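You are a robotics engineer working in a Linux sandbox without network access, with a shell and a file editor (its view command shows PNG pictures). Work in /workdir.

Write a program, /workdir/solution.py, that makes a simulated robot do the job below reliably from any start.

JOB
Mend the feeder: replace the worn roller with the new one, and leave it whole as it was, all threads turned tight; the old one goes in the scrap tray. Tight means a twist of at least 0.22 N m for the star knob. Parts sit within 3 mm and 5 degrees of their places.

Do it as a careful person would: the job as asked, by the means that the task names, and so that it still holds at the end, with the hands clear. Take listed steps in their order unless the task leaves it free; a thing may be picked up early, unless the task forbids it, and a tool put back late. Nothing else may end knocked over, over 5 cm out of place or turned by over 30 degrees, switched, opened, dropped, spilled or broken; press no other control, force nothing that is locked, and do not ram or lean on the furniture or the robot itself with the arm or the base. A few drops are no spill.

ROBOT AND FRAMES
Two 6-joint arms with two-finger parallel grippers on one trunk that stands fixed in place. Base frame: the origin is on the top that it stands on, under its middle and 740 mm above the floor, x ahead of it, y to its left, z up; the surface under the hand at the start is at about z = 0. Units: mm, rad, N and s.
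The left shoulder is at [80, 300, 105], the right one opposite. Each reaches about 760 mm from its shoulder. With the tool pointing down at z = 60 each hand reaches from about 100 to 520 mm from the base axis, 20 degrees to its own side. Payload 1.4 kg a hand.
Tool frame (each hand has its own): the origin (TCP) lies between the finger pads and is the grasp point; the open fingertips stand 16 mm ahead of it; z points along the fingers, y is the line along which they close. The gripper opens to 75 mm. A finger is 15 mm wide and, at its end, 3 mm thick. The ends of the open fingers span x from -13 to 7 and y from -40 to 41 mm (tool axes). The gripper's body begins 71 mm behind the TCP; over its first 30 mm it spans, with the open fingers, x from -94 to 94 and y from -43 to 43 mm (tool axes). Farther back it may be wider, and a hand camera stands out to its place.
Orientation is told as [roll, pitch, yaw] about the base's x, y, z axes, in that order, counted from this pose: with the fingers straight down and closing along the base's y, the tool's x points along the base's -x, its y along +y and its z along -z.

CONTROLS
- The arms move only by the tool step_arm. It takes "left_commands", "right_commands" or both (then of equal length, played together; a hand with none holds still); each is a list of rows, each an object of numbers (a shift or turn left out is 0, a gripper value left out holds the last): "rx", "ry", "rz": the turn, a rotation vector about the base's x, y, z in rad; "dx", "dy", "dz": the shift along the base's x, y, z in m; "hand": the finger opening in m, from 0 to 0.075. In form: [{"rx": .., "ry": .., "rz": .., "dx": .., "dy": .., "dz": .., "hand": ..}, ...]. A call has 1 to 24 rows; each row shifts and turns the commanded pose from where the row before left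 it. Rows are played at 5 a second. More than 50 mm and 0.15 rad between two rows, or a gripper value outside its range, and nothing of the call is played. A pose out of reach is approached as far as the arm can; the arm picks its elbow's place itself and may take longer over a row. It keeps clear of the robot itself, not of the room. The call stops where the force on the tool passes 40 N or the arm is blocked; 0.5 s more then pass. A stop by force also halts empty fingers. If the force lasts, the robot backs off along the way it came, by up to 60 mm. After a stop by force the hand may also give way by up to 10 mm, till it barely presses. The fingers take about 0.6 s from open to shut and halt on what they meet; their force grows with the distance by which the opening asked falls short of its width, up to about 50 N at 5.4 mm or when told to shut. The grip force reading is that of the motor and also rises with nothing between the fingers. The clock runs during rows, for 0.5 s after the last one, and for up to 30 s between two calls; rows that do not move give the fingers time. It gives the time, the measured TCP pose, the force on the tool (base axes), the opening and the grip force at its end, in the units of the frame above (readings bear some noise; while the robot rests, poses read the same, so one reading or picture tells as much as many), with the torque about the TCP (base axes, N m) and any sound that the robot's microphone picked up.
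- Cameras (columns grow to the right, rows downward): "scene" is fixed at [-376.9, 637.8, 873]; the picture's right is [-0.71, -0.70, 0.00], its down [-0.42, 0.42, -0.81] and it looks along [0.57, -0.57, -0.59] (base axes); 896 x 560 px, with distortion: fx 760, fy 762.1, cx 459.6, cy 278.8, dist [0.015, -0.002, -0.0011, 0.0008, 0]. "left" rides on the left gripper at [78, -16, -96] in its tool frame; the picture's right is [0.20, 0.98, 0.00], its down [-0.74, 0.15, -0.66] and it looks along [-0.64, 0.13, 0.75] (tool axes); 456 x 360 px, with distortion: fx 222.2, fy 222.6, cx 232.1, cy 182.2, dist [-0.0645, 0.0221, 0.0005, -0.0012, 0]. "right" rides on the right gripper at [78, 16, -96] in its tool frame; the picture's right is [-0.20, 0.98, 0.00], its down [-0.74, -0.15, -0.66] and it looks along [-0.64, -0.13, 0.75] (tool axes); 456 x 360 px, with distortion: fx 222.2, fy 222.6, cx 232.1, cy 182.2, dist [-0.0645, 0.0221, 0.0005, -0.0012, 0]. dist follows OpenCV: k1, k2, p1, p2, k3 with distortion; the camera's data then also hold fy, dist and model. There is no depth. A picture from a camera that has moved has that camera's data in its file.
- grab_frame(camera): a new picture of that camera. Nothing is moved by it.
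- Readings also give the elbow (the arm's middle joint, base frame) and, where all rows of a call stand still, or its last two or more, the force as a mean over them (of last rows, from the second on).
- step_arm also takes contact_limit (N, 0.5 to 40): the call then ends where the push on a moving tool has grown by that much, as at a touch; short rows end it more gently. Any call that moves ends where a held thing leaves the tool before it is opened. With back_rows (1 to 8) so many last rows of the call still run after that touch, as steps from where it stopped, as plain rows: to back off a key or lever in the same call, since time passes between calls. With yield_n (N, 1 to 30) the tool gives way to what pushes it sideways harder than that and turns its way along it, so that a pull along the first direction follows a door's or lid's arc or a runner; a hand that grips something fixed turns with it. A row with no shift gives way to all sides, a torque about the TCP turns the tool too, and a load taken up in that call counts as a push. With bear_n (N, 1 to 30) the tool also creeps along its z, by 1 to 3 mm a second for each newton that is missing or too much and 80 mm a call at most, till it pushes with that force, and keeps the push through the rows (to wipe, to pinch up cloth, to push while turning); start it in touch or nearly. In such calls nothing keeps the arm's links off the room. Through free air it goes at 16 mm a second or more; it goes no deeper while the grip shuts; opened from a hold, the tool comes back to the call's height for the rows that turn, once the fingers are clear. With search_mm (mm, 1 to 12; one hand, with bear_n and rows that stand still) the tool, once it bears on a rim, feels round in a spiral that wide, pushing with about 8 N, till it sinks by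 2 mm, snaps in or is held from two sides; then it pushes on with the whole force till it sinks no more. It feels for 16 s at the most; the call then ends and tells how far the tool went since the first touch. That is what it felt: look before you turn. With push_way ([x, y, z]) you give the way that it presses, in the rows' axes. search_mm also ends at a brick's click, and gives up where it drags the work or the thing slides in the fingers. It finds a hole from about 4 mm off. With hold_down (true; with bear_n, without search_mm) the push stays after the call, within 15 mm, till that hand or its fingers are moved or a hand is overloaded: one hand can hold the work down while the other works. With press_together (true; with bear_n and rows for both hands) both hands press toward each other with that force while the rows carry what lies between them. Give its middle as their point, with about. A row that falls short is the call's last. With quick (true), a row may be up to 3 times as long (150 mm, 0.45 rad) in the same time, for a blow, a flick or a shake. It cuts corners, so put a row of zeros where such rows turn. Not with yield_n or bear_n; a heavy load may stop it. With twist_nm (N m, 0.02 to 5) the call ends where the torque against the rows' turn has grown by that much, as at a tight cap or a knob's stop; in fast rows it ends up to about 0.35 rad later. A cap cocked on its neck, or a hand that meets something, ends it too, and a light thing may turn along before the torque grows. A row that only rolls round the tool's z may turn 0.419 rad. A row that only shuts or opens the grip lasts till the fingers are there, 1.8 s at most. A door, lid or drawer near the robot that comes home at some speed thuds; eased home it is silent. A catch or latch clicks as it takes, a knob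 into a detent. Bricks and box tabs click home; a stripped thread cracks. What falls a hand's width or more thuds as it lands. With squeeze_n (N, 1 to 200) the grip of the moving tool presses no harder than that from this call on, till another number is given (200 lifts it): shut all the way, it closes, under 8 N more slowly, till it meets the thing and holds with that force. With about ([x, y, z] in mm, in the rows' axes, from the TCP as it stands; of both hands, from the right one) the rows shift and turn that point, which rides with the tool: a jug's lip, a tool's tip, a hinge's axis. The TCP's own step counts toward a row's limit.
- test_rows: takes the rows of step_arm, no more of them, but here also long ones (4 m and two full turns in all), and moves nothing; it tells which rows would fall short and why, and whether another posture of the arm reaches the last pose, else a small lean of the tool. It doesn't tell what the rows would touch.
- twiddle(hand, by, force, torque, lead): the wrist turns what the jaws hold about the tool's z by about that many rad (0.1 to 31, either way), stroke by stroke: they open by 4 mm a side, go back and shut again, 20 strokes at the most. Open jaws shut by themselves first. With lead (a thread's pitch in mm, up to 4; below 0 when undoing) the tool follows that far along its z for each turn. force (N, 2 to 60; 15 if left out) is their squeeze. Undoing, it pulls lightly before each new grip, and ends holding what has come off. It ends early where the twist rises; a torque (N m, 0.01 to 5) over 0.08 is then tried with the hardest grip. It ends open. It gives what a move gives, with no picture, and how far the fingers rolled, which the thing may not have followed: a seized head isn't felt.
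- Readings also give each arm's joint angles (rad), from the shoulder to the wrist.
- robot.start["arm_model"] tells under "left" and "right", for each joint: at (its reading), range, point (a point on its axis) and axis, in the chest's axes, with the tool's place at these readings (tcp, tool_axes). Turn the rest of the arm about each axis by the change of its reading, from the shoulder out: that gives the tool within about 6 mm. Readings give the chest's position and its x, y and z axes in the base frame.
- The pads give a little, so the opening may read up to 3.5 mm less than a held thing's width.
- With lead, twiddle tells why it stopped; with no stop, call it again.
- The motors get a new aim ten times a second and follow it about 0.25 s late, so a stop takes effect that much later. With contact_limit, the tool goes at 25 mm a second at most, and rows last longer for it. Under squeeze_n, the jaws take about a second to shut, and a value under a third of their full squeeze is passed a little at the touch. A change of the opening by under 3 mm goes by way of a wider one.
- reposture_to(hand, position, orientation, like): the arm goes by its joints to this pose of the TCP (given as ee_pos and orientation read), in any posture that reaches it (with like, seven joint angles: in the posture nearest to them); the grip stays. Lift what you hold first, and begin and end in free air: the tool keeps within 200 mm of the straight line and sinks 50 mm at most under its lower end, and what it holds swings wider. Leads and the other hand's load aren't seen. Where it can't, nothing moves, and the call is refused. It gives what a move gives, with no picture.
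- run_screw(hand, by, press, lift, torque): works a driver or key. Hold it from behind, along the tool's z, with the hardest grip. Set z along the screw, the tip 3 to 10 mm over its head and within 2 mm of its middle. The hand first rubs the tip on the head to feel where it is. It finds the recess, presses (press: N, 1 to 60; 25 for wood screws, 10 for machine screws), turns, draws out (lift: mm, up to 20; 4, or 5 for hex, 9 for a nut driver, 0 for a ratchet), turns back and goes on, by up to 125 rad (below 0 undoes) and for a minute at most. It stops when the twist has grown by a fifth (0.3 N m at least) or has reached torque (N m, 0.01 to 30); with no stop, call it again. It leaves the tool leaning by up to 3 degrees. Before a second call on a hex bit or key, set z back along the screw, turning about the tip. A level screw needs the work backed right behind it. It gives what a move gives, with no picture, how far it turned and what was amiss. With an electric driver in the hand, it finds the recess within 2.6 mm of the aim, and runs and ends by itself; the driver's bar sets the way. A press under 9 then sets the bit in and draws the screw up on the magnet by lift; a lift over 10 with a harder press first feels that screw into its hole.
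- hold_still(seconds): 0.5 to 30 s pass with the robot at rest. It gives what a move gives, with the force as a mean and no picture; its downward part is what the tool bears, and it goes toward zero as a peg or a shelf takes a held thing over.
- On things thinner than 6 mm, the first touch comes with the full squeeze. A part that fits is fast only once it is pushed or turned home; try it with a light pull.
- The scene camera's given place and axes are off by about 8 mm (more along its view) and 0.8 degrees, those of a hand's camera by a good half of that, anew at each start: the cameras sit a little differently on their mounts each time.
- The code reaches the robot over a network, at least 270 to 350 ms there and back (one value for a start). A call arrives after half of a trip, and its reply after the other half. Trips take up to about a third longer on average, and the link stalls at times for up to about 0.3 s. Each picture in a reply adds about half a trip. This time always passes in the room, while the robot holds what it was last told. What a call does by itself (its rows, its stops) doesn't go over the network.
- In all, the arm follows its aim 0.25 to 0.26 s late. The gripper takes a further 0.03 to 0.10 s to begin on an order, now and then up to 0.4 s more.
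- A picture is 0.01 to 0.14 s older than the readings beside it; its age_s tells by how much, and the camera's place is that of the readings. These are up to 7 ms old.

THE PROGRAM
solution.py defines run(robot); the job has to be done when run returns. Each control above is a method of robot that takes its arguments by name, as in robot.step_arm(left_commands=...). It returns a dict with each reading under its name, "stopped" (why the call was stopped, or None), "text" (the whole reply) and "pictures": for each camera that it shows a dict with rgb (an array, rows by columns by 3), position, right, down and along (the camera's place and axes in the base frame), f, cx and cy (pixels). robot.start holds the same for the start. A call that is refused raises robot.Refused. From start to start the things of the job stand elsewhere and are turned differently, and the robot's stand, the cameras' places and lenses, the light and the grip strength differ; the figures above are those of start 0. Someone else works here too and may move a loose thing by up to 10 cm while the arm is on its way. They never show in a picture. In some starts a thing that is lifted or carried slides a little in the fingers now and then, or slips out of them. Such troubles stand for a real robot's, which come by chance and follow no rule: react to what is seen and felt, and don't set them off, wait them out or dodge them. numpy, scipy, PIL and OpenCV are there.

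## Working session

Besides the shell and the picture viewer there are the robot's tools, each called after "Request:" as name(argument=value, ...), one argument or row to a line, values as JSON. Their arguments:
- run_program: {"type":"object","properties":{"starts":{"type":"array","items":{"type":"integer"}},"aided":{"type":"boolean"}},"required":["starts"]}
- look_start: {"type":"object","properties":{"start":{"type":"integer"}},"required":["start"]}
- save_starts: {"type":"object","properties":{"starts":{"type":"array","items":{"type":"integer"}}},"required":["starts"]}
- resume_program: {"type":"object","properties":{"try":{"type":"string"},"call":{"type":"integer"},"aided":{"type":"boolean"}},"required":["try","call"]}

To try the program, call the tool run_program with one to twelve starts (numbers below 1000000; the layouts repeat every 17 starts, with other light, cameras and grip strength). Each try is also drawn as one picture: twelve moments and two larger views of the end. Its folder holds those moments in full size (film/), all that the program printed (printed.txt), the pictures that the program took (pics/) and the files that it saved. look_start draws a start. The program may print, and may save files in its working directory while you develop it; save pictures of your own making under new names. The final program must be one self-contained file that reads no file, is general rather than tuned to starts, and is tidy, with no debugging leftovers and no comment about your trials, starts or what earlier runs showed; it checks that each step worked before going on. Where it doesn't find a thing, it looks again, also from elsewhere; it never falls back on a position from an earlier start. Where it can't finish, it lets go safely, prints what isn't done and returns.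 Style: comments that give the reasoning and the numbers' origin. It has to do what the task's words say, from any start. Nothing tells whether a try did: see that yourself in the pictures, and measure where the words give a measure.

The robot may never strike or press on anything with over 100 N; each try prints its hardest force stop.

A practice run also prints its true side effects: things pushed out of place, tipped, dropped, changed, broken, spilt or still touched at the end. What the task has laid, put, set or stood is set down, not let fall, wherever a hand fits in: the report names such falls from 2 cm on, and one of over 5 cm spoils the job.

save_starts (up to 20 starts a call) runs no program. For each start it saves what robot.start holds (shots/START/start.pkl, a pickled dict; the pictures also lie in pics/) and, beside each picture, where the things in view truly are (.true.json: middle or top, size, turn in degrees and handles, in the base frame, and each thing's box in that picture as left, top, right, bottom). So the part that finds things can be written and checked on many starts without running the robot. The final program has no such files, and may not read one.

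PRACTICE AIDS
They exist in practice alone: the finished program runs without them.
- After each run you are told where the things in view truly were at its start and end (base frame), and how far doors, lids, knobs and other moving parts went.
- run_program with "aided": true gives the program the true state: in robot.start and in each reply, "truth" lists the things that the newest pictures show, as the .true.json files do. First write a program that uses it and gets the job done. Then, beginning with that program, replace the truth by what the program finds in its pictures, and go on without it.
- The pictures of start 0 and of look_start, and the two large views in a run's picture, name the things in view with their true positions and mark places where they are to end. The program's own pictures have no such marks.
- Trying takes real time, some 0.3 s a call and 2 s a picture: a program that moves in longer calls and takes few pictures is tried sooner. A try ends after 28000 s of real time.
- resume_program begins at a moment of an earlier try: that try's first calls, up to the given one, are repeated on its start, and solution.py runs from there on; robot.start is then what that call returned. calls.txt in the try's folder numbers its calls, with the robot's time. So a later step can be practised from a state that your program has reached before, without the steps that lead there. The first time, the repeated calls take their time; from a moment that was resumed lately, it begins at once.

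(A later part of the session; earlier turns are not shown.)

```bash
cd /workdir; cat -n dev/parts/40_fit.py | sed 's/^ *//'; cat -n dev/parts/45_find.py | sed 's/^ *//'
```

```text
1	
2	# ---------------------------------------------------------------- fitting shapes to pictures
3	
4	def cast(view, items, pixels):
5	    """For each pixel the distance to what it sees, and that solid's number in the list of
6	    (item, solid) pairs that is returned with them. -1 stands for the bench, which counts as far off:
7	    it must not hide a thing that has been put a little too low."""
8	    rays = unit(view.rays(pixels)) @ view.T[:3, :3].T
9	    origin = view.T[:3, 3]
10	    depth, seen, pairs = np.full(len(pixels), 1e6), np.full(len(pixels), -1), []
11	    for item in items:
12	        local_origin, local_rays = apply(inv(item.T), origin), rays @ item.T[:3, :3]
13	        for solid in item.solids:
14	            distance = solid.hit(local_origin, local_rays)
15	            nearer = distance < depth
16	            depth[nearer], seen[nearer] = distance[nearer], len(pairs)
17	            pairs.append((item, solid))
18	    return depth, seen, pairs
19	
20	
21	def outline(view, item, solid, step):
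22	    """Points (base frame) along a solid's silhouette, with their pixels and outward normals."""
23	    local = apply(inv(view.T) @ item.T, solid.points)
24	    if local[:, 2].min() < 5:
25	        return None
26	    flat = local[:, :2] / local[:, 2:]
27	    a = cv2.convexHull(flat.astype(np.float32), returnPoints=False)[:, 0]
28	    b = np.roll(a, -1)
29	    lengths = np.linalg.norm(flat[b] - flat[a], axis=1) * view.K[0, 0] + 1e-9
30	    ends = np.r_[0, np.cumsum(lengths)]
31	    count = int(np.clip(ends[-1] / step, 10, 600))
32	    along = (np.arange(count) + 0.5) * ends[-1] / count
33	    k = np.searchsorted(ends, along) - 1
34	    a, b, share = a[k], b[k], (along - ends[k]) / lengths[k]
35	    share = share * local[a, 2] / (share * local[a, 2] + (1 - share) * local[b, 2])   # undoes the perspective
36	    run = solid.points[b] - solid.points[a]
37	    points = apply(item.T, solid.points[a] + share[:, None] * run)
38	    pixels = view.project(points)
39	    tangent = unit(view.project(points + 0.1 * unit(run) @ item.T[:3, :3].T) - pixels)
40	    keep = view.inside(pixels, 4)
41	    return points[keep], pixels[keep], np.column_stack([tangent[:, 1], -tangent[:, 0]])[keep]
42	
43	
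44	def contrast(inner, outer):
45	    """The change of colour to expect from one material to another. Brightness counts only at
46	    black and white things: on the others it is mostly shading."""
47	    low, high, a, b = np.array(MATERIALS[outer][:4]) - np.array(MATERIALS[inner][:4])
48	    telling = {inner, outer} & {"black", "white"} and not {inner, outer} & {"blue", "worn", "brass", "red"}
49	    return np.array([0.35 * np.clip((low + high) / 2, -1, 1) if telling else 0.0, a, b])
50	
51	
52	def visible_edges(view, targets, items, step):
53	    """The stretches of the targets' outlines that nothing hides and that part two colours."""
54	    found = [(item, solid, outline(view, item, solid, step)) for item in targets for solid in item.solids]
55	    found = [entry for entry in found if entry[2] is not None and len(entry[2][0])]
56	    if not found:
57	        return None
58	    points, pixels, normals = (np.vstack([entry[2][k] for entry in found]) for k in range(3))
59	    depth, seen, pairs = cast(view, items, np.vstack([pixels + k * normals for k in (-0.8, 0.8, 3.0)]))
60	    depth, seen = depth.reshape(3, -1), seen.reshape(3, -1)
61	    own = np.concatenate([[pairs.index((item, solid))] * len(line[0]) for item, solid, line in found])
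62	    names = list(MATERIALS)
63	    kind = np.array([names.index(solid.material) for _, solid in pairs] + [names.index("bench")])
64	    of_hand = np.array([item.name == "robot" for item, _ in pairs] + [False])
65	    table = np.array([[contrast(inner, outer) for outer in names] for inner in names])
66	    change = table[kind[own], kind[seen[1]]]
67	    keep = ((seen[0] == own) & (depth[1] > depth[0] - 6) & (kind[seen[1]] == kind[seen[2]]) & ~of_hand[seen[2]]
68	            & (np.linalg.norm(change, axis=1) > 0.13))
69	    return (points[keep], pixels[keep], normals[keep], change[keep]) if keep.sum() >= 6 else None
70	
71	
72	def find_edges(view, pixels, normals, change, reach):
73	    """How far out along each normal the expected edge lies (px), and whether there is one."""
74	    steps = np.arange(-reach - 2, reach + 2.01, 0.5)
75	    lines = pixels[:, None] + steps[None, :, None] * normals[:, None]
76	    side = np.column_stack([-normals[:, 1], normals[:, 0]])[:, None]
77	    both = np.dstack([view.rgb.astype(np.float32)]), view.colour
78	    rgb, colour = ((sample(image, lines - side) + sample(image, lines) + sample(image, lines + side)) / 3
79	                   for image in both)
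80	    slope = rgb[:, 4:-2] - rgb[:, 2:-4]
81	    grey = slope.mean(2)
82	    slope = np.sqrt(grey ** 2 + 3 * ((slope - grey[..., None]) ** 2).sum(2))   # hue counts more than shading
83	    across = (colour[:, 7:-1] + colour[:, 8:] - colour[:, 1:-7] - colour[:, :-8]) * [0.175, 0.5, 0.5]
84	    agree = np.clip((across * change[:, None]).sum(2) / (change ** 2).sum(1)[:, None], 0, 0.8)
85	    before, here, after, steps = slope[:, :-2], slope[:, 1:-1], slope[:, 2:], steps[4:-4]
86	    score = agree * np.sqrt(np.minimum(here, 40)) * np.exp(-0.5 * (steps / reach) ** 2)
87	    score[(here < before) | (here < after) | (here < 3) | (agree < 0.25)] = 0
88	    best = np.arange(len(pixels)), score.argmax(1)
89	    bend = np.minimum(before[best] - 2 * here[best] + after[best], -1e-6)
90	    return steps[best[1]] + 0.25 * (before[best] - after[best]) / bend, score[best] > 0
91	
92	
93	def twist_pose(twist, pivot):
94	    """The motion that shifts by twist[:3] and turns by twist[3:] about the pivot."""
95	    R = rot(twist[3:])
96	    return pose(R, pivot + twist[:3] - R @ pivot)
97	
98	
99	def twist_of(motion, pivot):
100	    return np.r_[apply(motion, pivot) - pivot, rotvec(motion[:3, :3])]
101	
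102	
103	class Fit:
104	    """What a picture tells of a pose: the share of the outline that was found in it, how many points
105	    that are, and the information (inverse covariance) on a twist about the pivot. least is that share
106	    for the level shift that is borne out the worst: a bar that has slid lengthwise keeps its long edges."""
107	    share, least, count, info = 0.0, 0.0, 0, np.zeros((6, 6))
108	
109	
110	def align(view, targets, items, pivot, spread, reaches, start=None, camera=False, step=3.0):
111	    """Moves the targets (or, with camera, the camera and the items that ride with it) till
112	    their outlines lie on the picture's edges. spread is the covariance of that motion as a twist
113	    about the pivot, and start the twist by which they have been moved already."""
114	    fit, prior = Fit(), np.linalg.inv(spread)
115	    done = np.eye(4) if start is None else twist_pose(start, pivot)
116	    for reach in reaches:
117	        edges = visible_edges(view, targets, items, step)
118	        if edges is None:
119	            return Fit()
120	        points, pixels, normals, change = edges
121	        offset, found = find_edges(view, pixels, normals, change, reach)
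122	        rates = np.empty((len(points), 6))
123	        for k in range(6):
124	            nudge = np.eye(6)[k] * (0.05 if k < 3 else 5e-4)
125	            moved = view.project(apply(twist_pose(-nudge if camera else nudge, pivot), points))
126	            rates[:, k] = ((moved - pixels) * normals).sum(1) / nudge[k]
127	        # Edges are found to 0.3 px, but some ten neighbours share an error, so each counts as 1 px.
128	        so_far, twist = twist_of(done, pivot), np.zeros(6)
129	        for scale in np.geomspace(max(reach, 1.0), max(0.5, reach / 5), 6):
130	            weight = found / (1 + ((offset - rates @ twist) / scale) ** 2)
131	            info = rates.T @ (rates * weight[:, None])
132	            twist = np.linalg.solve(info + prior, rates.T @ (weight * offset) - prior @ so_far)
133	        motion = twist_pose(twist, pivot)
134	        done = motion @ done
135	        if camera:
136	            view.T = motion @ view.T
137	        for item in items:
138	            if item.name in RIDING if camera else item in targets:
139	                item.T = motion @ item.T
140	        good = found & (np.abs(offset - rates @ twist) < 1.0)
141	        fit.share, fit.count, fit.info = good.mean(), int(good.sum()), info
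142	    ways = np.linspace(0, np.pi, 36, endpoint=False)
143	    telling = (rates[:, :2] @ [np.cos(ways), np.sin(ways)]) ** 2
144	    fit.least = (telling[good].sum(0) / (telling.sum(0) + 1e-9)).min()
145	    return fit
146	
147	
148	def likeness_map(view, material, hidden, cell):
149	    """How much each cell of the picture speaks for (over 0) or against a material."""
150	    value = likeness(view.colour, material).astype(np.float32)
151	    value = cv2.resize(value, (view.width // cell, view.height // cell), interpolation=cv2.INTER_AREA)
152	    return np.where(hidden, 0, np.minimum(value, 0.6) - 0.2).astype(np.float32)
153	
154	
155	def cells(view, cell, border=0):
156	    rows, columns = view.height // cell + 2 * border, view.width // cell + 2 * border
157	    grid = np.stack(np.meshgrid(np.arange(columns), np.arange(rows)), -1)
158	    return ((grid - border + 0.5) * cell - 0.5).reshape(-1, 2), (rows, columns)
159	
160	
161	def rough_turn(view, targets, items, span, cell=4):
162	    """The turn of a hand's camera (base axes), within span px, that best lays the targets' colours
163	    on the picture's. From afar a wrong place of the camera looks the same as a turn."""
164	    border = int(np.ceil(span / cell))
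165	    pixels, shape = cells(view, cell)
166	    _, seen, _ = cast(view, [item for item in items if item.name in RIDING], pixels)
167	    hidden = (seen >= 0).reshape(shape)
168	    pixels, shape = cells(view, cell, border)
169	    _, seen, pairs = cast(view, [item for item in items if item.name not in RIDING], pixels)
170	    worth = {"blue": 2.0, "green": 1.0, "black": 1.5, "alu": 0.7, "white": 1.5, "worn": 2.0}
171	    layers = {m: np.array([item in targets and solid.material == m for item, solid in pairs] + [False])[seen]
172	              .reshape(shape) * np.float32(w) for m, w in worth.items()}
173	    around = cv2.dilate((sum(layers.values()) > 0).astype(np.uint8), np.ones((7, 7), np.uint8))
174	    layers["bench"] = (around * (seen < 0).reshape(shape)).astype(np.float32) * 0.7
175	    maps = {m: likeness_map(view, m, hidden, cell) for m in layers}
176	    centre = (view.K[:2, 2] + 0.5) / cell - 0.5 + border
177	    best = (-np.inf, None)
178	    for roll in np.radians([0, -3, 3, -6, 6]):
179	        warp = cv2.getRotationMatrix2D(tuple(centre), np.degrees(roll), 1.0)
180	        score = sum(cv2.matchTemplate(cv2.warpAffine(layers[m], warp, shape[::-1]), maps[m], cv2.TM_CCORR)
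181	                    for m in layers)
182	        _, top, _, at = cv2.minMaxLoc(score)
183	        if top > best[0]:
184	            best = top, (np.array(at) - border) * cell, roll, warp
185	    # The turn that carries the layers' pixels to where they were found, fitted over those pixels.
186	    _, shift, roll, warp = best
187	    was = pixels[(around > 0).ravel()][::7]
188	    if len(was) < 3:
189	        return np.zeros(3)
190	    now = ((((was + 0.5) / cell - 0.5 + border) @ warp[:, :2].T + warp[:, 2]) - border + 0.5) * cell - 0.5 - shift
191	    turn = Rotation.align_vectors(unit(view.rays(was)), unit(view.rays(now)))[0].as_rotvec()
192	    return view.T[:3, :3] @ turn
193	
194	
195	def fit_mount(shots, mount, mirrored):
196	    """The camera's pose in the tool frame, from the fingers' outlines in pictures at known openings.
197	    The given mount is some 5 mm off, which would go straight into every grip."""
198	    flip = np.array([1, -1 if mirrored else 1, 1])
199	
200	    def lines(width):
201	        points, runs, sides = [], [], []
202	        for side, line in FINGER_LINES.items():
203	            for k, count in enumerate((12, 7, 2, 4, 14)[:5 if width > 60 else 3]):
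204	                share = (np.arange(count) + 0.5) / count * (0.8 if k == 4 else 0.86) + (0 if k == 4 else 0.07)
205	                points.append(line[k] + [0, side * width / 2, 0] + share[:, None] * (line[k + 1] - line[k]))
206	                runs += [unit(line[k + 1] - line[k])] * count
207	                sides += [-side * flip[1]] * count
208	        return np.vstack(points) * flip, np.array(runs) * flip, np.array(sides)
209	
210	    prior = np.diag([1 / 4.0 ** 2] * 3 + [1 / 0.004 ** 2] * 3)
211	    total, share = np.zeros(6), 0.0
212	    for reach in (22, 16, 10, 6, 4, 3, 2):
213	        rates, offsets = [], []
214	        for view, width in shots:
215	            points, runs, sides = lines(width)
216	            at = lambda twist: view.pixels(apply(inv(twist_pose(twist, mount[:3, 3]) @ mount), points))
217	            pixels = at(total)
218	            tangent = unit(view.pixels(apply(inv(twist_pose(total, mount[:3, 3]) @ mount), points + 0.1 * runs)) - pixels)
219	            normals = np.column_stack([tangent[:, 1], -tangent[:, 0]]) * sides[:, None]
220	            offset, found = find_edges(view, pixels, normals, np.tile([0.3, 0.03, -0.03], (len(points), 1)), reach)
221	            nudges = np.diag([0.05] * 3 + [5e-4] * 3)
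222	            rates.append(np.column_stack([((at(total + n) - pixels) * normals).sum(1) / n.sum() for n in nudges])[found])
223	            offsets.append(offset[found])
224	        rates, offsets, twist = np.vstack(rates), np.concatenate(offsets), np.zeros(6)
225	        for scale in np.geomspace(reach, max(0.4, reach / 5), 6):
226	            weight = 2 / (1 + ((offsets - rates @ twist) / scale) ** 2)
227	            twist = np.linalg.solve(rates.T @ (rates * weight[:, None]) + prior,
228	                                    rates.T @ (weight * offsets) - prior @ total)
229	        total = total + twist
230	        share = (np.abs(offsets - rates @ twist) < 1).sum() / sum(len(lines(width)[0]) for _, width in shots)
231	    return twist_pose(total, mount[:3, 3]) @ mount, share
1	
2	
3	# ---------------------------------------------------------------- finding things by colour and shape
4	
5	def suits(colour, material):
6	    """From 0 to 1; full where a colour is within one and a half spreads of the material's."""
7	    value = np.minimum(likeness(colour, material) / 0.3, 1).astype(np.float32)
8	    return np.maximum(value, suits(colour, "shade")) if material == "bench" else value
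9	
10	
11	def materials_seen(view, items, pixels):
12	    """For each pixel the material that it should show, and how far away. The robot has many colours."""
13	    depth, seen, pairs = cast(view, items, pixels.reshape(-1, 2))
14	    names = ["robot" if item.name in RIDING else solid.material for item, solid in pairs] + ["bench"]
15	    return np.array(names)[seen].reshape(pixels.shape[:-1]), depth.reshape(pixels.shape[:-1])
16	
17	
18	def widen(mask, by):
19	    return cv2.dilate(mask.astype(np.uint8), cv2.getStructuringElement(cv2.MORPH_ELLIPSE, (2 * by + 1,) * 2)) > 0
20	
21	
22	def accounted_for(colour, known, slack):
23	    """Where a known thing, give or take some cells, explains the colour."""
24	    result = widen(known == "robot", slack)
25	    for material in set(known.flat) - {"robot", "bench"}:
26	        result |= widen(known == material, slack) & (suits(colour, material) > 0.5)
27	    return result
28	
29	
30	def patches(view, kind, others, levels, expected=None):
31	    """Places on the levels where the picture shows a patch of the kind's colour that is about large
32	    enough, and that none of the known things accounts for. For each level, the likeliest come first."""
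33	    pixels, shape = cells(view, 2)
34	    coarse, coarse_shape = cells(view, 6)
35	    known = materials_seen(view, others, coarse.reshape(coarse_shape + (2,)))[0]
36	    known = known[np.ix_(*(np.minimum(np.arange(n) // 3, most - 1) for n, most in zip(shape, coarse_shape)))]
37	    colour = sample(view.colour, pixels).reshape(shape + (3,))
38	    mask = (suits(colour, kind.material) > 0.5) & ~accounted_for(colour, known, 3)
39	    for level in levels:
40	        places = view.on_level(pixels, level + kind.middle[2]).reshape(shape + (3,))
41	        near = mask & (np.abs(places[..., 0] - 280) < 380) & (np.abs(places[..., 1]) < 800)
42	        count, labels = cv2.connectedComponents(cv2.morphologyEx(near.astype(np.uint8), cv2.MORPH_OPEN, np.ones((2, 2))))
43	        area = (2 * np.linalg.norm(places - view.T[:3, 3], axis=2) / view.K[0, 0]) ** 2
44	        sums = [np.bincount(labels.ravel(), (area * value).ravel(), count)[1:] for value in (1, *places.transpose(2, 0, 1))]
45	        share = sums[0] / np.prod(np.sort(kind.size)[1:])
46	        centres = np.column_stack([sums[1] / sums[0], sums[2] / sums[0], np.full(count - 1, level)])
47	        odd = np.abs(np.log(share)) + (0 if expected is None else np.linalg.norm(centres - expected, axis=1) / 150)
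48	        yield from centres[[k for k in np.argsort(odd) if 0.06 < share[k] < 6][:5]]
49	
50	
51	class Patch:
52	    """The picture laid flat around a place, at a kind's mid height, to be compared with its shape."""
53	
54	    def __init__(self, view, kind, others, place, span):
55	        self.view, self.kind, self.place = view, kind, place
56	        self.cell = np.clip(kind.size.max() / 28, 1.2, 4.5)
57	        centre = place + kind.middle
58	        slant = np.linalg.norm((view.T[:3, 3] - centre)[:2]) / max(view.T[2, 3] - centre[2], 1)
59	        half = int((np.hypot(*kind.size[:2]) / 2 + kind.size[2] * min(slant, 2) * 0.7) / self.cell) + 6
60	        self.free = int(span / self.cell)
61	        self.window = np.s_[self.free:self.free + 2 * half + 1, self.free:self.free + 2 * half + 1]
62	        steps = np.arange(-half - self.free, half + self.free + 1) * self.cell
63	        points = centre + np.dstack([*np.meshgrid(steps, steps), np.zeros((len(steps),) * 2)])
64	        self.pixels = view.project(points)
65	        known, self.depth = materials_seen(view, others, self.pixels)
66	        self.covered = self.depth < np.linalg.norm(points - view.T[:3, 3], axis=2) - kind.size[2] / 2
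67	        colour = sample(view.colour, self.pixels)
68	        self.suits = {m: suits(colour, m) for m in {solid.material for solid in kind.solids}}
69	        own = self.suits[kind.material]
70	        self.suits["bench"] = np.where(known == "bench", suits(colour, "bench"), 1 - own)
71	        # What would look the same without the thing tells nothing.
72	        self.telling = view.inside(self.pixels) & ~widen(known == "robot", 2) & ~(accounted_for(colour, known, 2) & (own > 0.5))
73	
74	    def layers(self, T):
75	        """Where each material shows with the thing at T ("bench" is a rim around it), and how far away."""
76	        seen, depth = materials_seen(self.view, [Item("", self.kind.solids, T)], self.pixels[self.window])
77	        layers = {m: seen == m for m in self.suits}
78	        layers["bench"] = widen(seen != "bench", 5) & ~widen(seen != "bench", 1)
79	        return layers, depth
80	
81	    def slide(self, lying):
82	        """Slides the shape over the picture; gives the best score and the pose there. The rim can only
83	        count against it, or bare bench would outdo a thing that is mostly hidden."""
84	        weight = self.telling & ~self.covered
85	        worth = {m: (value - 1) * 0.6 if m == "bench" else value - 0.45 for m, value in self.suits.items()}
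86	        score = sum(cv2.matchTemplate(worth[m] * weight, layer.astype(np.float32), cv2.TM_CCORR)
87	                    for m, layer in self.layers(shifted(lying, self.place))[0].items())
88	        _, top, _, at = cv2.minMaxLoc(score)
89	        return top, shifted(lying, self.place + np.r_[np.subtract(at, self.free) * self.cell, 0])
90	
91	
92	def judge(view, kind, T, others):
93	    """For a thing that should be at T: the share of it in sight, and how much of that, and of a rim
94	    around it, has the right colour."""
95	    patch = Patch(view, kind, others, kind.footing(T), 0)
96	    layers, depth = patch.layers(T)
97	    right = sum(patch.suits[m] * layer for m, layer in layers.items())
98	    rim = layers.pop("bench") & patch.telling
99	    whole = np.any(list(layers.values()), axis=0)
100	    inside = whole & patch.telling & (depth < patch.depth + 1)
101	    if not inside.any() or not rim.any():
102	        return 0.0, 0.0
103	    return inside.sum() / whole.sum(), right[inside].mean() * right[rim].mean()
104	
105	
106	def refine(view, item, others, reaches=(6, 4, 3, 2), shift=5.0, rise=1.0, turn=0.15, tilt=0.002):
107	    """Fits a thing at rest to the picture's edges; the keywords tell how far off it may be."""
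108	    spread = np.diag(np.array([shift, shift, rise, tilt, tilt, turn]) ** 2)
109	    pivot = apply(item.T, corners(item.solids)).mean(0)
110	    return align(view, [item], others + [item], pivot, spread, reaches, step=2.0)
111	
112	
113	def guesses(view, kind, others, place, least):
114	    """For each way of lying, the pose near a place that suits the picture best, if it suits it at all."""
115	    size = kind.size.max()
116	    patch = Patch(view, kind, others, place, 0.6 * size)
117	    for rest in kind.rests:
118	        # With this step of turn the ends are 6 mm off at the most.
119	        _, T = max(map(patch.slide, kind.lying(rest, np.clip(24 / size, 0.12, 0.3))), key=lambda found: found[0])
120	        sight, match = judge(view, kind, T, others)
121	        if sight > 0.15 and match > least:
122	            yield T
123	
124	
125	def strip_chart(view, others):
126	    """For cells of 2 px: how far (px) they lie inside the picture's unexplained bright metal, and how far
127	    the eye gets there before it meets a known thing."""
128	    pixels, shape = cells(view, 2)
129	    known, depth = materials_seen(view, others + view.robot, pixels.reshape(shape + (2,)))
130	    colour = sample(view.colour, pixels).reshape(shape + (3,))
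131	    bright = ((suits(colour, "alu") > 0.5) & ~accounted_for(colour, known, 1)).astype(np.uint8)
132	    inside, outside = (cv2.distanceTransform(mask, cv2.DIST_L2, 3) for mask in (bright, 1 - bright))
133	    return np.dstack([2 * (inside - outside), np.where(widen(known == "robot", 2), 0, np.minimum(depth, 2000))]).astype(np.float32)
134	
135	
136	def tumbled_bar(views, others, last):
137	    """The pose, near its last one, of a bar that lies flat or on its edge at any incline, and for each picture
138	    how many of 18 stations along it speak for that, less those against. Its upright faces mirror the bench, so
139	    only the top face counts. Guesses (x, y, yaw, each end's height, on edge) are bred till its long edges fit."""
140	    charts, random = [strip_chart(view, others) for view in views], np.random.default_rng(0)
141	    swarm = np.r_[last[:2, 3], yaw_of(last), 0, 0, 0.5] + random.uniform(-1, 1, (30000, 6)) * [130, 130, 1.6, 14, 14, 0.5]
142	    swarm[:, 3:5] **= 2      # up to 200 mm, but mostly low
143	    for slack in np.geomspace(20, 1, 16):
144	        x, y, yaw, one_end, other_end, on_edge = swarm.T
145	        width, thickness = np.where(on_edge[:, None] > 0.5, BAR.size[[2, 1]], BAR.size[[1, 2]]).T[..., None]
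146	        incline = np.arcsin((other_end - one_end) / BAR.size[0])
147	        axes = Rotation.from_euler("ZY", np.column_stack([yaw, -incline])).as_matrix()
148	        top = np.column_stack([x, y, (one_end + other_end) / 2]) + axes[:, :, 2] * thickness
149	        across = (width / 2 + [-2, -2, 3, 3]) * [-1, 1, -1, 1]      # just inside and outside both edges
150	        points = (top[:, None, None] + np.linspace(-131, 131, 18)[:, None, None] * axes[:, None, None, :, 0]
151	                  + across[:, None, :, None] * axes[:, None, None, :, 1])
152	        votes = []
153	        for view, chart in zip(views, charts):
154	            pixels, distance = view.project(points), np.linalg.norm(points - view.T[:3, 3], axis=3)
155	            inward, depth = np.moveaxis(sample(chart, (pixels - 0.5) / 2), 3, 0)
156	            miss = np.maximum(inward * distance / view.K[0, 0] * [-1, -1, 1, 1], 0).sum(2)
157	            in_sight = (view.inside(pixels) & (depth > distance - 8)).all(2)
158	            votes.append(((np.exp(-miss / slack) - 0.35) / 0.65 * in_sight).sum(1))
159	        order = np.argsort(-sum(votes))
160	        swarm = np.repeat(swarm[order[:150]], 20, axis=0)
161	        steps = random.normal(size=(3000, 7)) * random.random((3000, 1)) * slack * [1, 1, 0.006, 1.5, 1.5, 0.02, 3]
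162	        swarm += steps[:, :6]
163	        swarm[:, :2] += steps[:, 6:] * np.column_stack([np.cos(swarm[:, 2]), np.sin(swarm[:, 2])])      # lengthwise
164	        swarm[:, 3:5] = np.clip(swarm[:, 3:5], 0, 200)
165	    best = order[0]
166	    T = pose(axes[best], top[best]) @ pose(rot([np.pi / 2 * (on_edge[best] > 0.5), 0, 0]), -UP * thickness[best] / 2)
167	    level = max(one_end[best], other_end[best]) < 7 and not on_side(T)      # nothing under it is that thin
168	    return upright([x[best], y[best], 0], yaw[best]) if level else T @ pose(None, -BAR.middle), np.array(votes)[:, best]
169	
170	
171	def feeder_in(view, levels):
172	    """The feeder's pose in a picture, or None. A camera that looks at a flat angle, and is tilted by a
173	    degree, puts the bench 25 mm too high or low and the feeder 80 mm off. So the feeder's height is left
174	    free, and its size tells the distance. Half of it may be hidden; a false match has a tenth of the edges."""
175	    best = (100, None)
176	    for place in patches(view, FEEDER, view.robot, levels):
177	        for T in guesses(view, FEEDER, view.robot, place, 0.1):
178	            item = Item("", FEEDER.solids, T)
179	            fit = refine(view, item, view.robot, (10, 8, 6, 4, 3, 2, 2), shift=40, rise=15, tilt=0.01)
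180	            if fit.share > 0.3 and fit.count > best[0]:
181	                best = fit.count, item.T
182	            if fit.share > 0.55 and fit.count > 150:
183	                return item.T
184	    return best[1]
```

```bash
cd /workdir; cat -n dev/parts/50_arm.py | sed 's/^ *//'
```

```text
1	
2	# ---------------------------------------------------------------- one arm
3	
4	class Trouble(Exception):
5	    """A step that did not work."""
6	
7	
8	TURNING_ROOM = 200      # nearer to its foot than this, a hand that turns may swing its camera against the arm
9	
10	
11	def as_row(shift, turn, width=None):
12	    row = dict(zip(("dx", "dy", "dz", "rx", "ry", "rz"), map(float, np.r_[shift / 1000, turn])))
13	    return row if width is None else dict(row, hand=float(np.clip(width, 0, 75)) / 1000)
14	
15	
16	class Arm:
17	    """Moves one arm in true coordinates. Its readings are off by degrees, mostly through offsets in
18	    the wrist's joints; a Kalman filter learns these from pictures of the feeder."""
19	
20	    # Spread of the filter's unknowns: joints 1 and 4 to 6 (rad), shift (mm) and tilt (rad) of the
21	    # arm's foot, shift and turn of the tool, sag of joints 2 to 4, and a rest that holds only nearby.
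22	    SPREAD = np.array([0.015, 0.035, 0.03, 0.055] + [16, 16, 1.5] + [0.012] * 2 + [0.8] * 3 + [0.004] * 3
23	                      + [0.005] * 3 + [0.8] * 3 + [0.004] * 3)
24	
25	    # How far each joint's friction lets it trail the command (rad), measured on small moves.
26	    PLAY = np.array([2.5, 8.5, 7.5, 3.3, 3, 3.3]) / 1000
27	
28	    def __init__(self, link, side):
29	        self.link, self.side = link, side
30	        start = link.reading
31	        self.chain = Chain(start["arm_model"][side], np.array(start["chest position"]))
32	        self.foot = self.chain.points[0] * [1, 1, 0]
33	        self.mount = inv(self.read()) @ View(start["pictures"][side]).given
34	        self.start_rates = self.chain.rates(self.chain.rest)[:3, 3:]
35	        self.errors, self.doubt = np.zeros(len(self.SPREAD)), np.diag(self.SPREAD ** 2)
36	        self.last_fix = self.read()
37	        # Where the tool should read, each joint's lead on that, and where the rows so far have put the command.
38	        self.aim, self.slack, self.command = self.read(), np.zeros(6), self.read()
39	        self.spare = 0.012      # the way (rad) that the command leaves to each joint
40	        self.fell_short = self.too_near = False      # the last call ended early; it did so to spare the robot itself
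41	        self.held, self.closed_to = None, None
42	        self.in_hand = self.taken_as = self.settled_as = None      # its pose in the tool: now, at first, since it last slid
43	        self.calibrated = False
44	
45	    def get(self, name):
46	        return self.link.reading[f"{self.side}_{name}"]
47	
48	    def read(self):
49	        return pose(Rotation.from_euler("xyz", self.get("orientation")).as_matrix() @ TOOL_DOWN, self.get("ee_pos"))
50	
51	    def joints(self):
52	        return np.array(self.get("joint angles"))[self.chain.used]
53	
54	    def width(self):
55	        return self.get("width")
56	
57	    # -- from readings to the truth and back
58	
59	    def nearness(self, T):
60	        shift, turn = gap(self.last_fix, T)
61	        return np.exp(-(np.linalg.norm(shift) + 100 * np.linalg.norm(turn)) / 80)
62	
63	    def error_rates(self, q, nearness):
64	        """How each unknown shifts and turns the tool (a twist about the TCP) at joint angles q."""
65	        T, points, axes = self.chain.forward(q)
66	        J, tcp, none = self.chain.jacobian(T, points, axes), T[:3, 3], np.zeros((3, 3))
67	        wrist = J[:, 3:] - np.vstack([self.start_rates, none])     # the TCP reads right in the start pose
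68	        tilt = np.vstack([np.cross(np.eye(3)[:2], tcp - points[0]).T, np.eye(3)[:, :2]])
69	        masses = [(points[1] + points[2]) / 2, (points[2] + points[3]) / 2, (points[5] + tcp) / 2]
70	        sag = [J[:, k] * sum(np.cross(m - points[k], -UP) @ axes[k] for m in masses[k - 1:]) / 400 for k in (1, 2, 3)]
71	        return np.column_stack([J[:, 0], wrist, np.eye(6)[:, :3], tilt, np.vstack([T[:3, :3], none]),
72	                                np.vstack([none, T[:3, :3]]), *sag, np.eye(6) * nearness])
73	
74	    def true(self):
75	        return self.as_true(self.read(), self.joints())
76	
77	    def as_read(self, T):
78	        """What the arm will read when the tool is truly at T."""
79	        guess, q = T, None
80	        for _ in range(2):
81	            q = self.chain.solve(guess, q)
82	            twist = self.error_rates(self.joints() if q is None else q, self.nearness(guess)) @ self.errors
83	            guess = pose(rot(-twist[3:]) @ T[:3, :3], T[:3, 3] - twist[:3])
84	        return guess
85	
86	    def as_true(self, T, q):
87	        return twist_pose(self.error_rates(q, self.nearness(T)) @ self.errors, T[:3, 3]) @ T
88	
89	    def settle_doubt(self):
90	        """Lets the nearby rest fade by the way gone since the last fix; returns the rates here."""
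91	        keep = np.r_[np.ones(len(self.errors) - 6), np.full(6, self.nearness(self.read()))]
92	        self.errors = self.errors * keep
93	        self.doubt = self.doubt * np.outer(keep, keep) + np.diag((1 - keep ** 2) * self.SPREAD ** 2)
94	        self.doubt[-6:, -6:] += np.diag([0.3] * 3 + [0.001] * 3) ** 2
95	        self.last_fix = self.read()
96	        return self.error_rates(self.joints(), 1.0)
97	
98	    def learn(self, rates, twist, info):
99	        """Takes in that a picture, with this information, moved the tool by this twist from true()."""
100	        before = rates @ self.doubt @ rates.T
101	        self.errors = self.errors + self.doubt @ rates.T @ np.linalg.solve(before, twist)
102	        gain = self.doubt @ rates.T @ np.linalg.solve(np.eye(6) + info @ before, info)
103	        self.doubt = self.doubt - gain @ rates @ self.doubt
104	        self.doubt = (self.doubt + self.doubt.T) / 2
105	
106	    def doubt_feeder(self, T, turn):
107	        """Allows for a feeder that is turned from T by about this much: to the arm, that is a turn of
108	        its first joint and a shift of its foot."""
109	        way = np.zeros(len(self.errors))
110	        way[0], way[4:6] = self.chain.axes[0, 2], np.cross(UP, self.foot - T[:3, 3])[:2]
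111	        self.doubt = self.doubt + turn ** 2 * np.outer(way, way)
112	
113	    def shed_error(self):
114	        """Drops the errors of the first joint and the foot's place, which are truly the feeder's, and
115	        gives the motion that this makes of all that the arm has measured."""
116	        error = twist_pose(np.r_[self.errors[4:6], 0, self.chain.axes[0] * self.errors[0]], self.foot)
117	        self.errors[[0, 4, 5]] = 0
118	        return inv(error)
119	
120	    # -- reach
121	
122	    def heading(self, place):
123	        return np.arctan2(place[1] - self.foot[1], place[0] - self.foot[0])
124	
125	    def distance(self, place):
126	        return np.linalg.norm((np.asarray(place) - self.foot)[..., :2], axis=-1)
127	
128	    def around(self, heading, distance, z):
129	        return self.foot + [distance * np.cos(heading), distance * np.sin(heading), z]
130	
131	    def room(self, q):
132	        """The least way (rad) that any joint has left. The controller keeps the readings within their
133	        ranges; the true angles meet their stops 0.04 beyond, which comes first where a joint reads low."""
134	        room = self.chain.room(q)
135	        if 0 < room < 0.2:
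136	            true = q + np.linalg.solve(self.chain.rates(q), self.error_rates(q, 0.0) @ self.errors)
137	            room = min(room, self.chain.room(true) + 0.025)
138	        return room
139	
140	    def reaches(self, T, room=0.04, spare=0.0):
141	        """Whether a true pose is in reach (with a spare lean), with room left for later corrections."""
142	        return self.room(self.chain.solve(self.leaned(self.as_read(T), spare))) > room
143	
144	    def let_near(self, T):
145	        """Whether the controller lets the hand come to a true pose. It keeps the hand some 40 mm off the
146	        robot itself, so it is asked wherever the hand comes within 140 mm of a foot's or the post's axis."""
147	        points = apply(T, self.skin(75))[:, None, :2]
148	        if np.linalg.norm(points - self.foot[:2] * [[1, 1], [1, -1], [0, 0]], axis=2).min() > 140:
149	            return True
150	        T, heading = self.as_read(T), self.heading(T[:3, 3])
151	        halfway = (heading + self.heading(self.command[:3, 3])) / 2
152	        way = [self.command, tool_pose(self.around(halfway, 220, 175), halfway),
153	               pose(T[:3, :3], self.around(heading, max(self.distance(T[:3, 3]), TURNING_ROOM), T[2, 3] + 60)), T]
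154	        rows = [as_row(*gap(a, b)) for a, b in zip(way, way[1:])]
155	        falling_short = self.link.call("test_rows", **{f"{self.side}_commands": rows})["text"].partition("(")[0]
156	        return str(len(rows)) not in falling_short
157	
158	    def leaned(self, T, angle, pivot=None):
159	        """The pose with the fingers leaned away from the arm's foot, which gains reach and height.
160	        It turns about the pivot (tool frame), or about the TCP."""
161	        axis = np.cross(unit((T[:3, 3] - self.foot) * [1, 1, 0]), UP)
162	        return twist_pose(np.r_[0, 0, 0, axis * angle], T[:3, 3] if pivot is None else apply(T, pivot)) @ T
163	
164	    def least_lean(self, T, room=0.02, pivot=None, most=0.7):
165	        """The least outward lean at which a pose (as read) leaves each joint this much room, with
166	        the joint angles there; (inf, None) where no lean up to the most helps."""
167	        low, high = 0.0, np.inf
168	        for angle in [a for a in (0.0, 0.05, 0.15, 0.3, 0.5) if a < most] + [most]:
169	            q = self.chain.solve(self.leaned(T, angle, pivot))
170	            if self.room(q) >= room:
171	                high = angle
172	                break
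173	            low = angle
174	        if high > most:
175	            return np.inf, None
176	        while high - low > 0.008:
177	            middle = (low + high) / 2
178	            trial = self.chain.solve(self.leaned(T, middle, pivot), q)
179	            low, high, q = (low, middle, trial) if self.room(trial) >= room else (middle, high, q)
180	        return high, q
181	
182	    # -- moving
183	
184	    def play(self, rows, **options):
185	        """Plays rows of (shift in mm, turn, opening in mm or None)."""
186	        commands = [as_row(*row) for row in rows]
187	        for shift, turn, _ in rows:
188	            self.command = pose(rot(turn) @ self.command[:3, :3], self.command[:3, 3] + shift)
189	        for first in range(0, len(commands), 24):
190	            reply = self.link.call("step_arm", **{f"{self.side}_commands": commands[first:first + 24]}, **options)
191	            self.fell_short, self.too_near = "out of reach" in reply["text"], "would meet" in reply["text"]
192	            self.spare += 0.015 * (self.fell_short and not self.too_near)
193	            if reply["stopped"] or self.fell_short:
194	                self.aim, self.slack, self.command = self.read(), np.zeros(6), self.read()
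195	                return False
196	        return True
197	
198	    def drive(self, steps, **options):
199	        """Goes on from the last command through steps of (pose as read, opening), a row each where
200	        the row limits allow. Each joint is led by its play in the way that it moves."""
201	        pivot = self.in_hand[:3, 3] if self.held else None
202	        longest = 3.0 if options.get("quick") else 1.0
203	        aim, slack, rows = self.aim, self.slack, []
204	        command = twist_pose(self.chain.rates(self.joints()) @ slack, aim[:3, 3]) @ aim
205	        # Sag and friction keep the true command up to 10 mm off that; it is the one that must stay in reach.
206	        lead, lead_turn = gap(command, self.command)
207	
208	        def commanded(T):
209	            return pose(rot(lead_turn) @ T[:3, :3], T[:3, 3] + lead)
210	
211	        before = self.chain.solve(commanded(aim), self.joints())
212	        for aim, width in steps:
213	            lean, q = self.least_lean(commanded(aim), self.spare, pivot)
214	            if q is None:
215	                raise Trouble(f"the {self.side} arm cannot reach {np.round(aim[:3, 3])}")
216	            aim = self.leaned(aim, lean, pivot)
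217	            moved = q - (q if before is None else before)
218	            slack, before = np.where(np.abs(moved) > 0.0015, np.sign(moved) * self.PLAY, slack), q
219	            goal = twist_pose(self.chain.rates(q) @ slack, aim[:3, 3]) @ aim
220	            shift, turn = gap(command, goal)
221	            count = int(np.ceil(max(np.linalg.norm(shift) / 48, np.linalg.norm(turn) / 0.146, 1e-6) / longest))
222	            rows += [(shift / count, turn / count, width)] * count
223	            command = goal
224	        self.aim, self.slack = aim, slack
225	        return self.play(rows, **options)
226	
227	    def anchor(self):
228	        """In free air the tool is where it has been told to be: this takes up sag and load."""
229	        self.aim = self.read()
230	
231	    def line(self, start, goal, pace):
232	        """Steps along a straight line between two poses (as read), at most pace mm each."""
233	        shift, turn = gap(start, goal)
234	        count = int(np.ceil(max(np.linalg.norm(shift) / pace, np.linalg.norm(turn) / 0.12, 1e-6)))
235	        return [(pose(rot(turn * k / count) @ start[:3, :3], start[:3, 3] + shift * k / count), None)
236	                for k in range(1, count + 1)]
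237	
238	    def move(self, T, pace=20.0, **options):
239	        """Straight to a true pose, from free air."""
240	        self.anchor()
241	        return self.press(T, pace, **options)
242	
243	    def press(self, T, pace=5.0, **options):
244	        """The same from the last command, so that the way that a contact holds back is not added again."""
245	        return self.drive(self.line(self.aim, self.as_read(T), pace), **options)
246	
247	    def grip(self, width, **options):
248	        return self.play([(np.zeros(3), np.zeros(3), width)], **options)
249	
250	    def hold(self, part, in_hand, width):
251	        self.held, self.closed_to, part.state = part, width, "held"
252	        self.in_hand = self.taken_as = self.settled_as = in_hand
253	
254	    def items(self, T=None):
255	        """The gripper and what it holds, as they stand now or with the tool at T."""
256	        T = self.true() if T is None else T
257	        held = [Item("held", self.held.solids, T @ self.in_hand)] if self.held else []
258	        return gripper_items(T, self.width()) + held
259	
260	    def skin(self, width):
261	        """Points all over the gripper (tool frame), with its camera: a 20 mm cube, just behind the lens, on a stalk."""
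262	        camera = apply(self.mount, [0, 0, -10])
263	        return np.vstack([BODY_SKIN, camera + BALL * 0.45, np.linspace([16, 0, -98], camera + 8 * UP, 8)]
264	                         + [FINGER_SKIN[side] + [0, side * width / 2, 0] for side in (-1, 1)])
265	
266	    def links(self):
267	        """The arm from its foot to its wrist, and its camera, for what it hides or could be taken for."""
268	        _, joints, axes = self.chain.forward(self.joints())
269	        bend = unit(np.cross(axes[2], joints[3] - joints[2]))
270	        ends = np.vstack([self.foot, joints[1:3], joints[2] + 60 * bend * np.sign(bend[2]), joints[3:]])      # the forearm is cranked
271	        limbs = [Solid(np.vstack([a + BALL, b + BALL]), "black") for a, b in zip(ends, ends[1:])]
272	        limbs.append(Solid((self.true() @ self.mount)[:3, 3] + BALL / 2, "black"))
273	        return [Item("robot", limbs, np.eye(4)), Item("robot", FOOT_PLATE, pose(None, self.foot))]
274	
275	
276	class Link:
277	    """The robot, with its newest reading and the bench's colour in each camera."""
278	
279	    def __init__(self, robot):
280	        self.robot, self.reading, self.bench = robot, robot.start, {}
281	
282	    def call(self, control, **arguments):
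283	        try:
284	            reply = getattr(self.robot, control)(**arguments)
285	        except self.robot.Refused as refusal:
286	            raise Trouble(f"{control} was refused: {refusal}") from None
287	        if "left_ee_pos" in reply:
288	            self.reading = reply
289	        return reply
290	
291	    def view(self, camera, picture=None):
292	        """The bench keeps its hue in a camera. So a picture that gives it another one, because it is
293	        filled by the worn roller or the collars, goes by the earlier pictures."""
294	        view = View(picture or self.call("grab_frame", camera=camera)["pictures"][camera])
295	        raw, so_far = log_colour(view.rgb), self.bench.setdefault(camera, [])
296	        bench = bench_colour(view, raw)
297	        so_far += [] if bench is None else [bench]
298	        usual = np.median(so_far or [(4.8, 0.18, -0.23)], axis=0)
299	        if bench is None or np.abs(bench - usual)[1:].max() > 0.05:
300	            bench = usual
301	        view.colour = (raw - bench).astype(np.float32)
302	        return view
```

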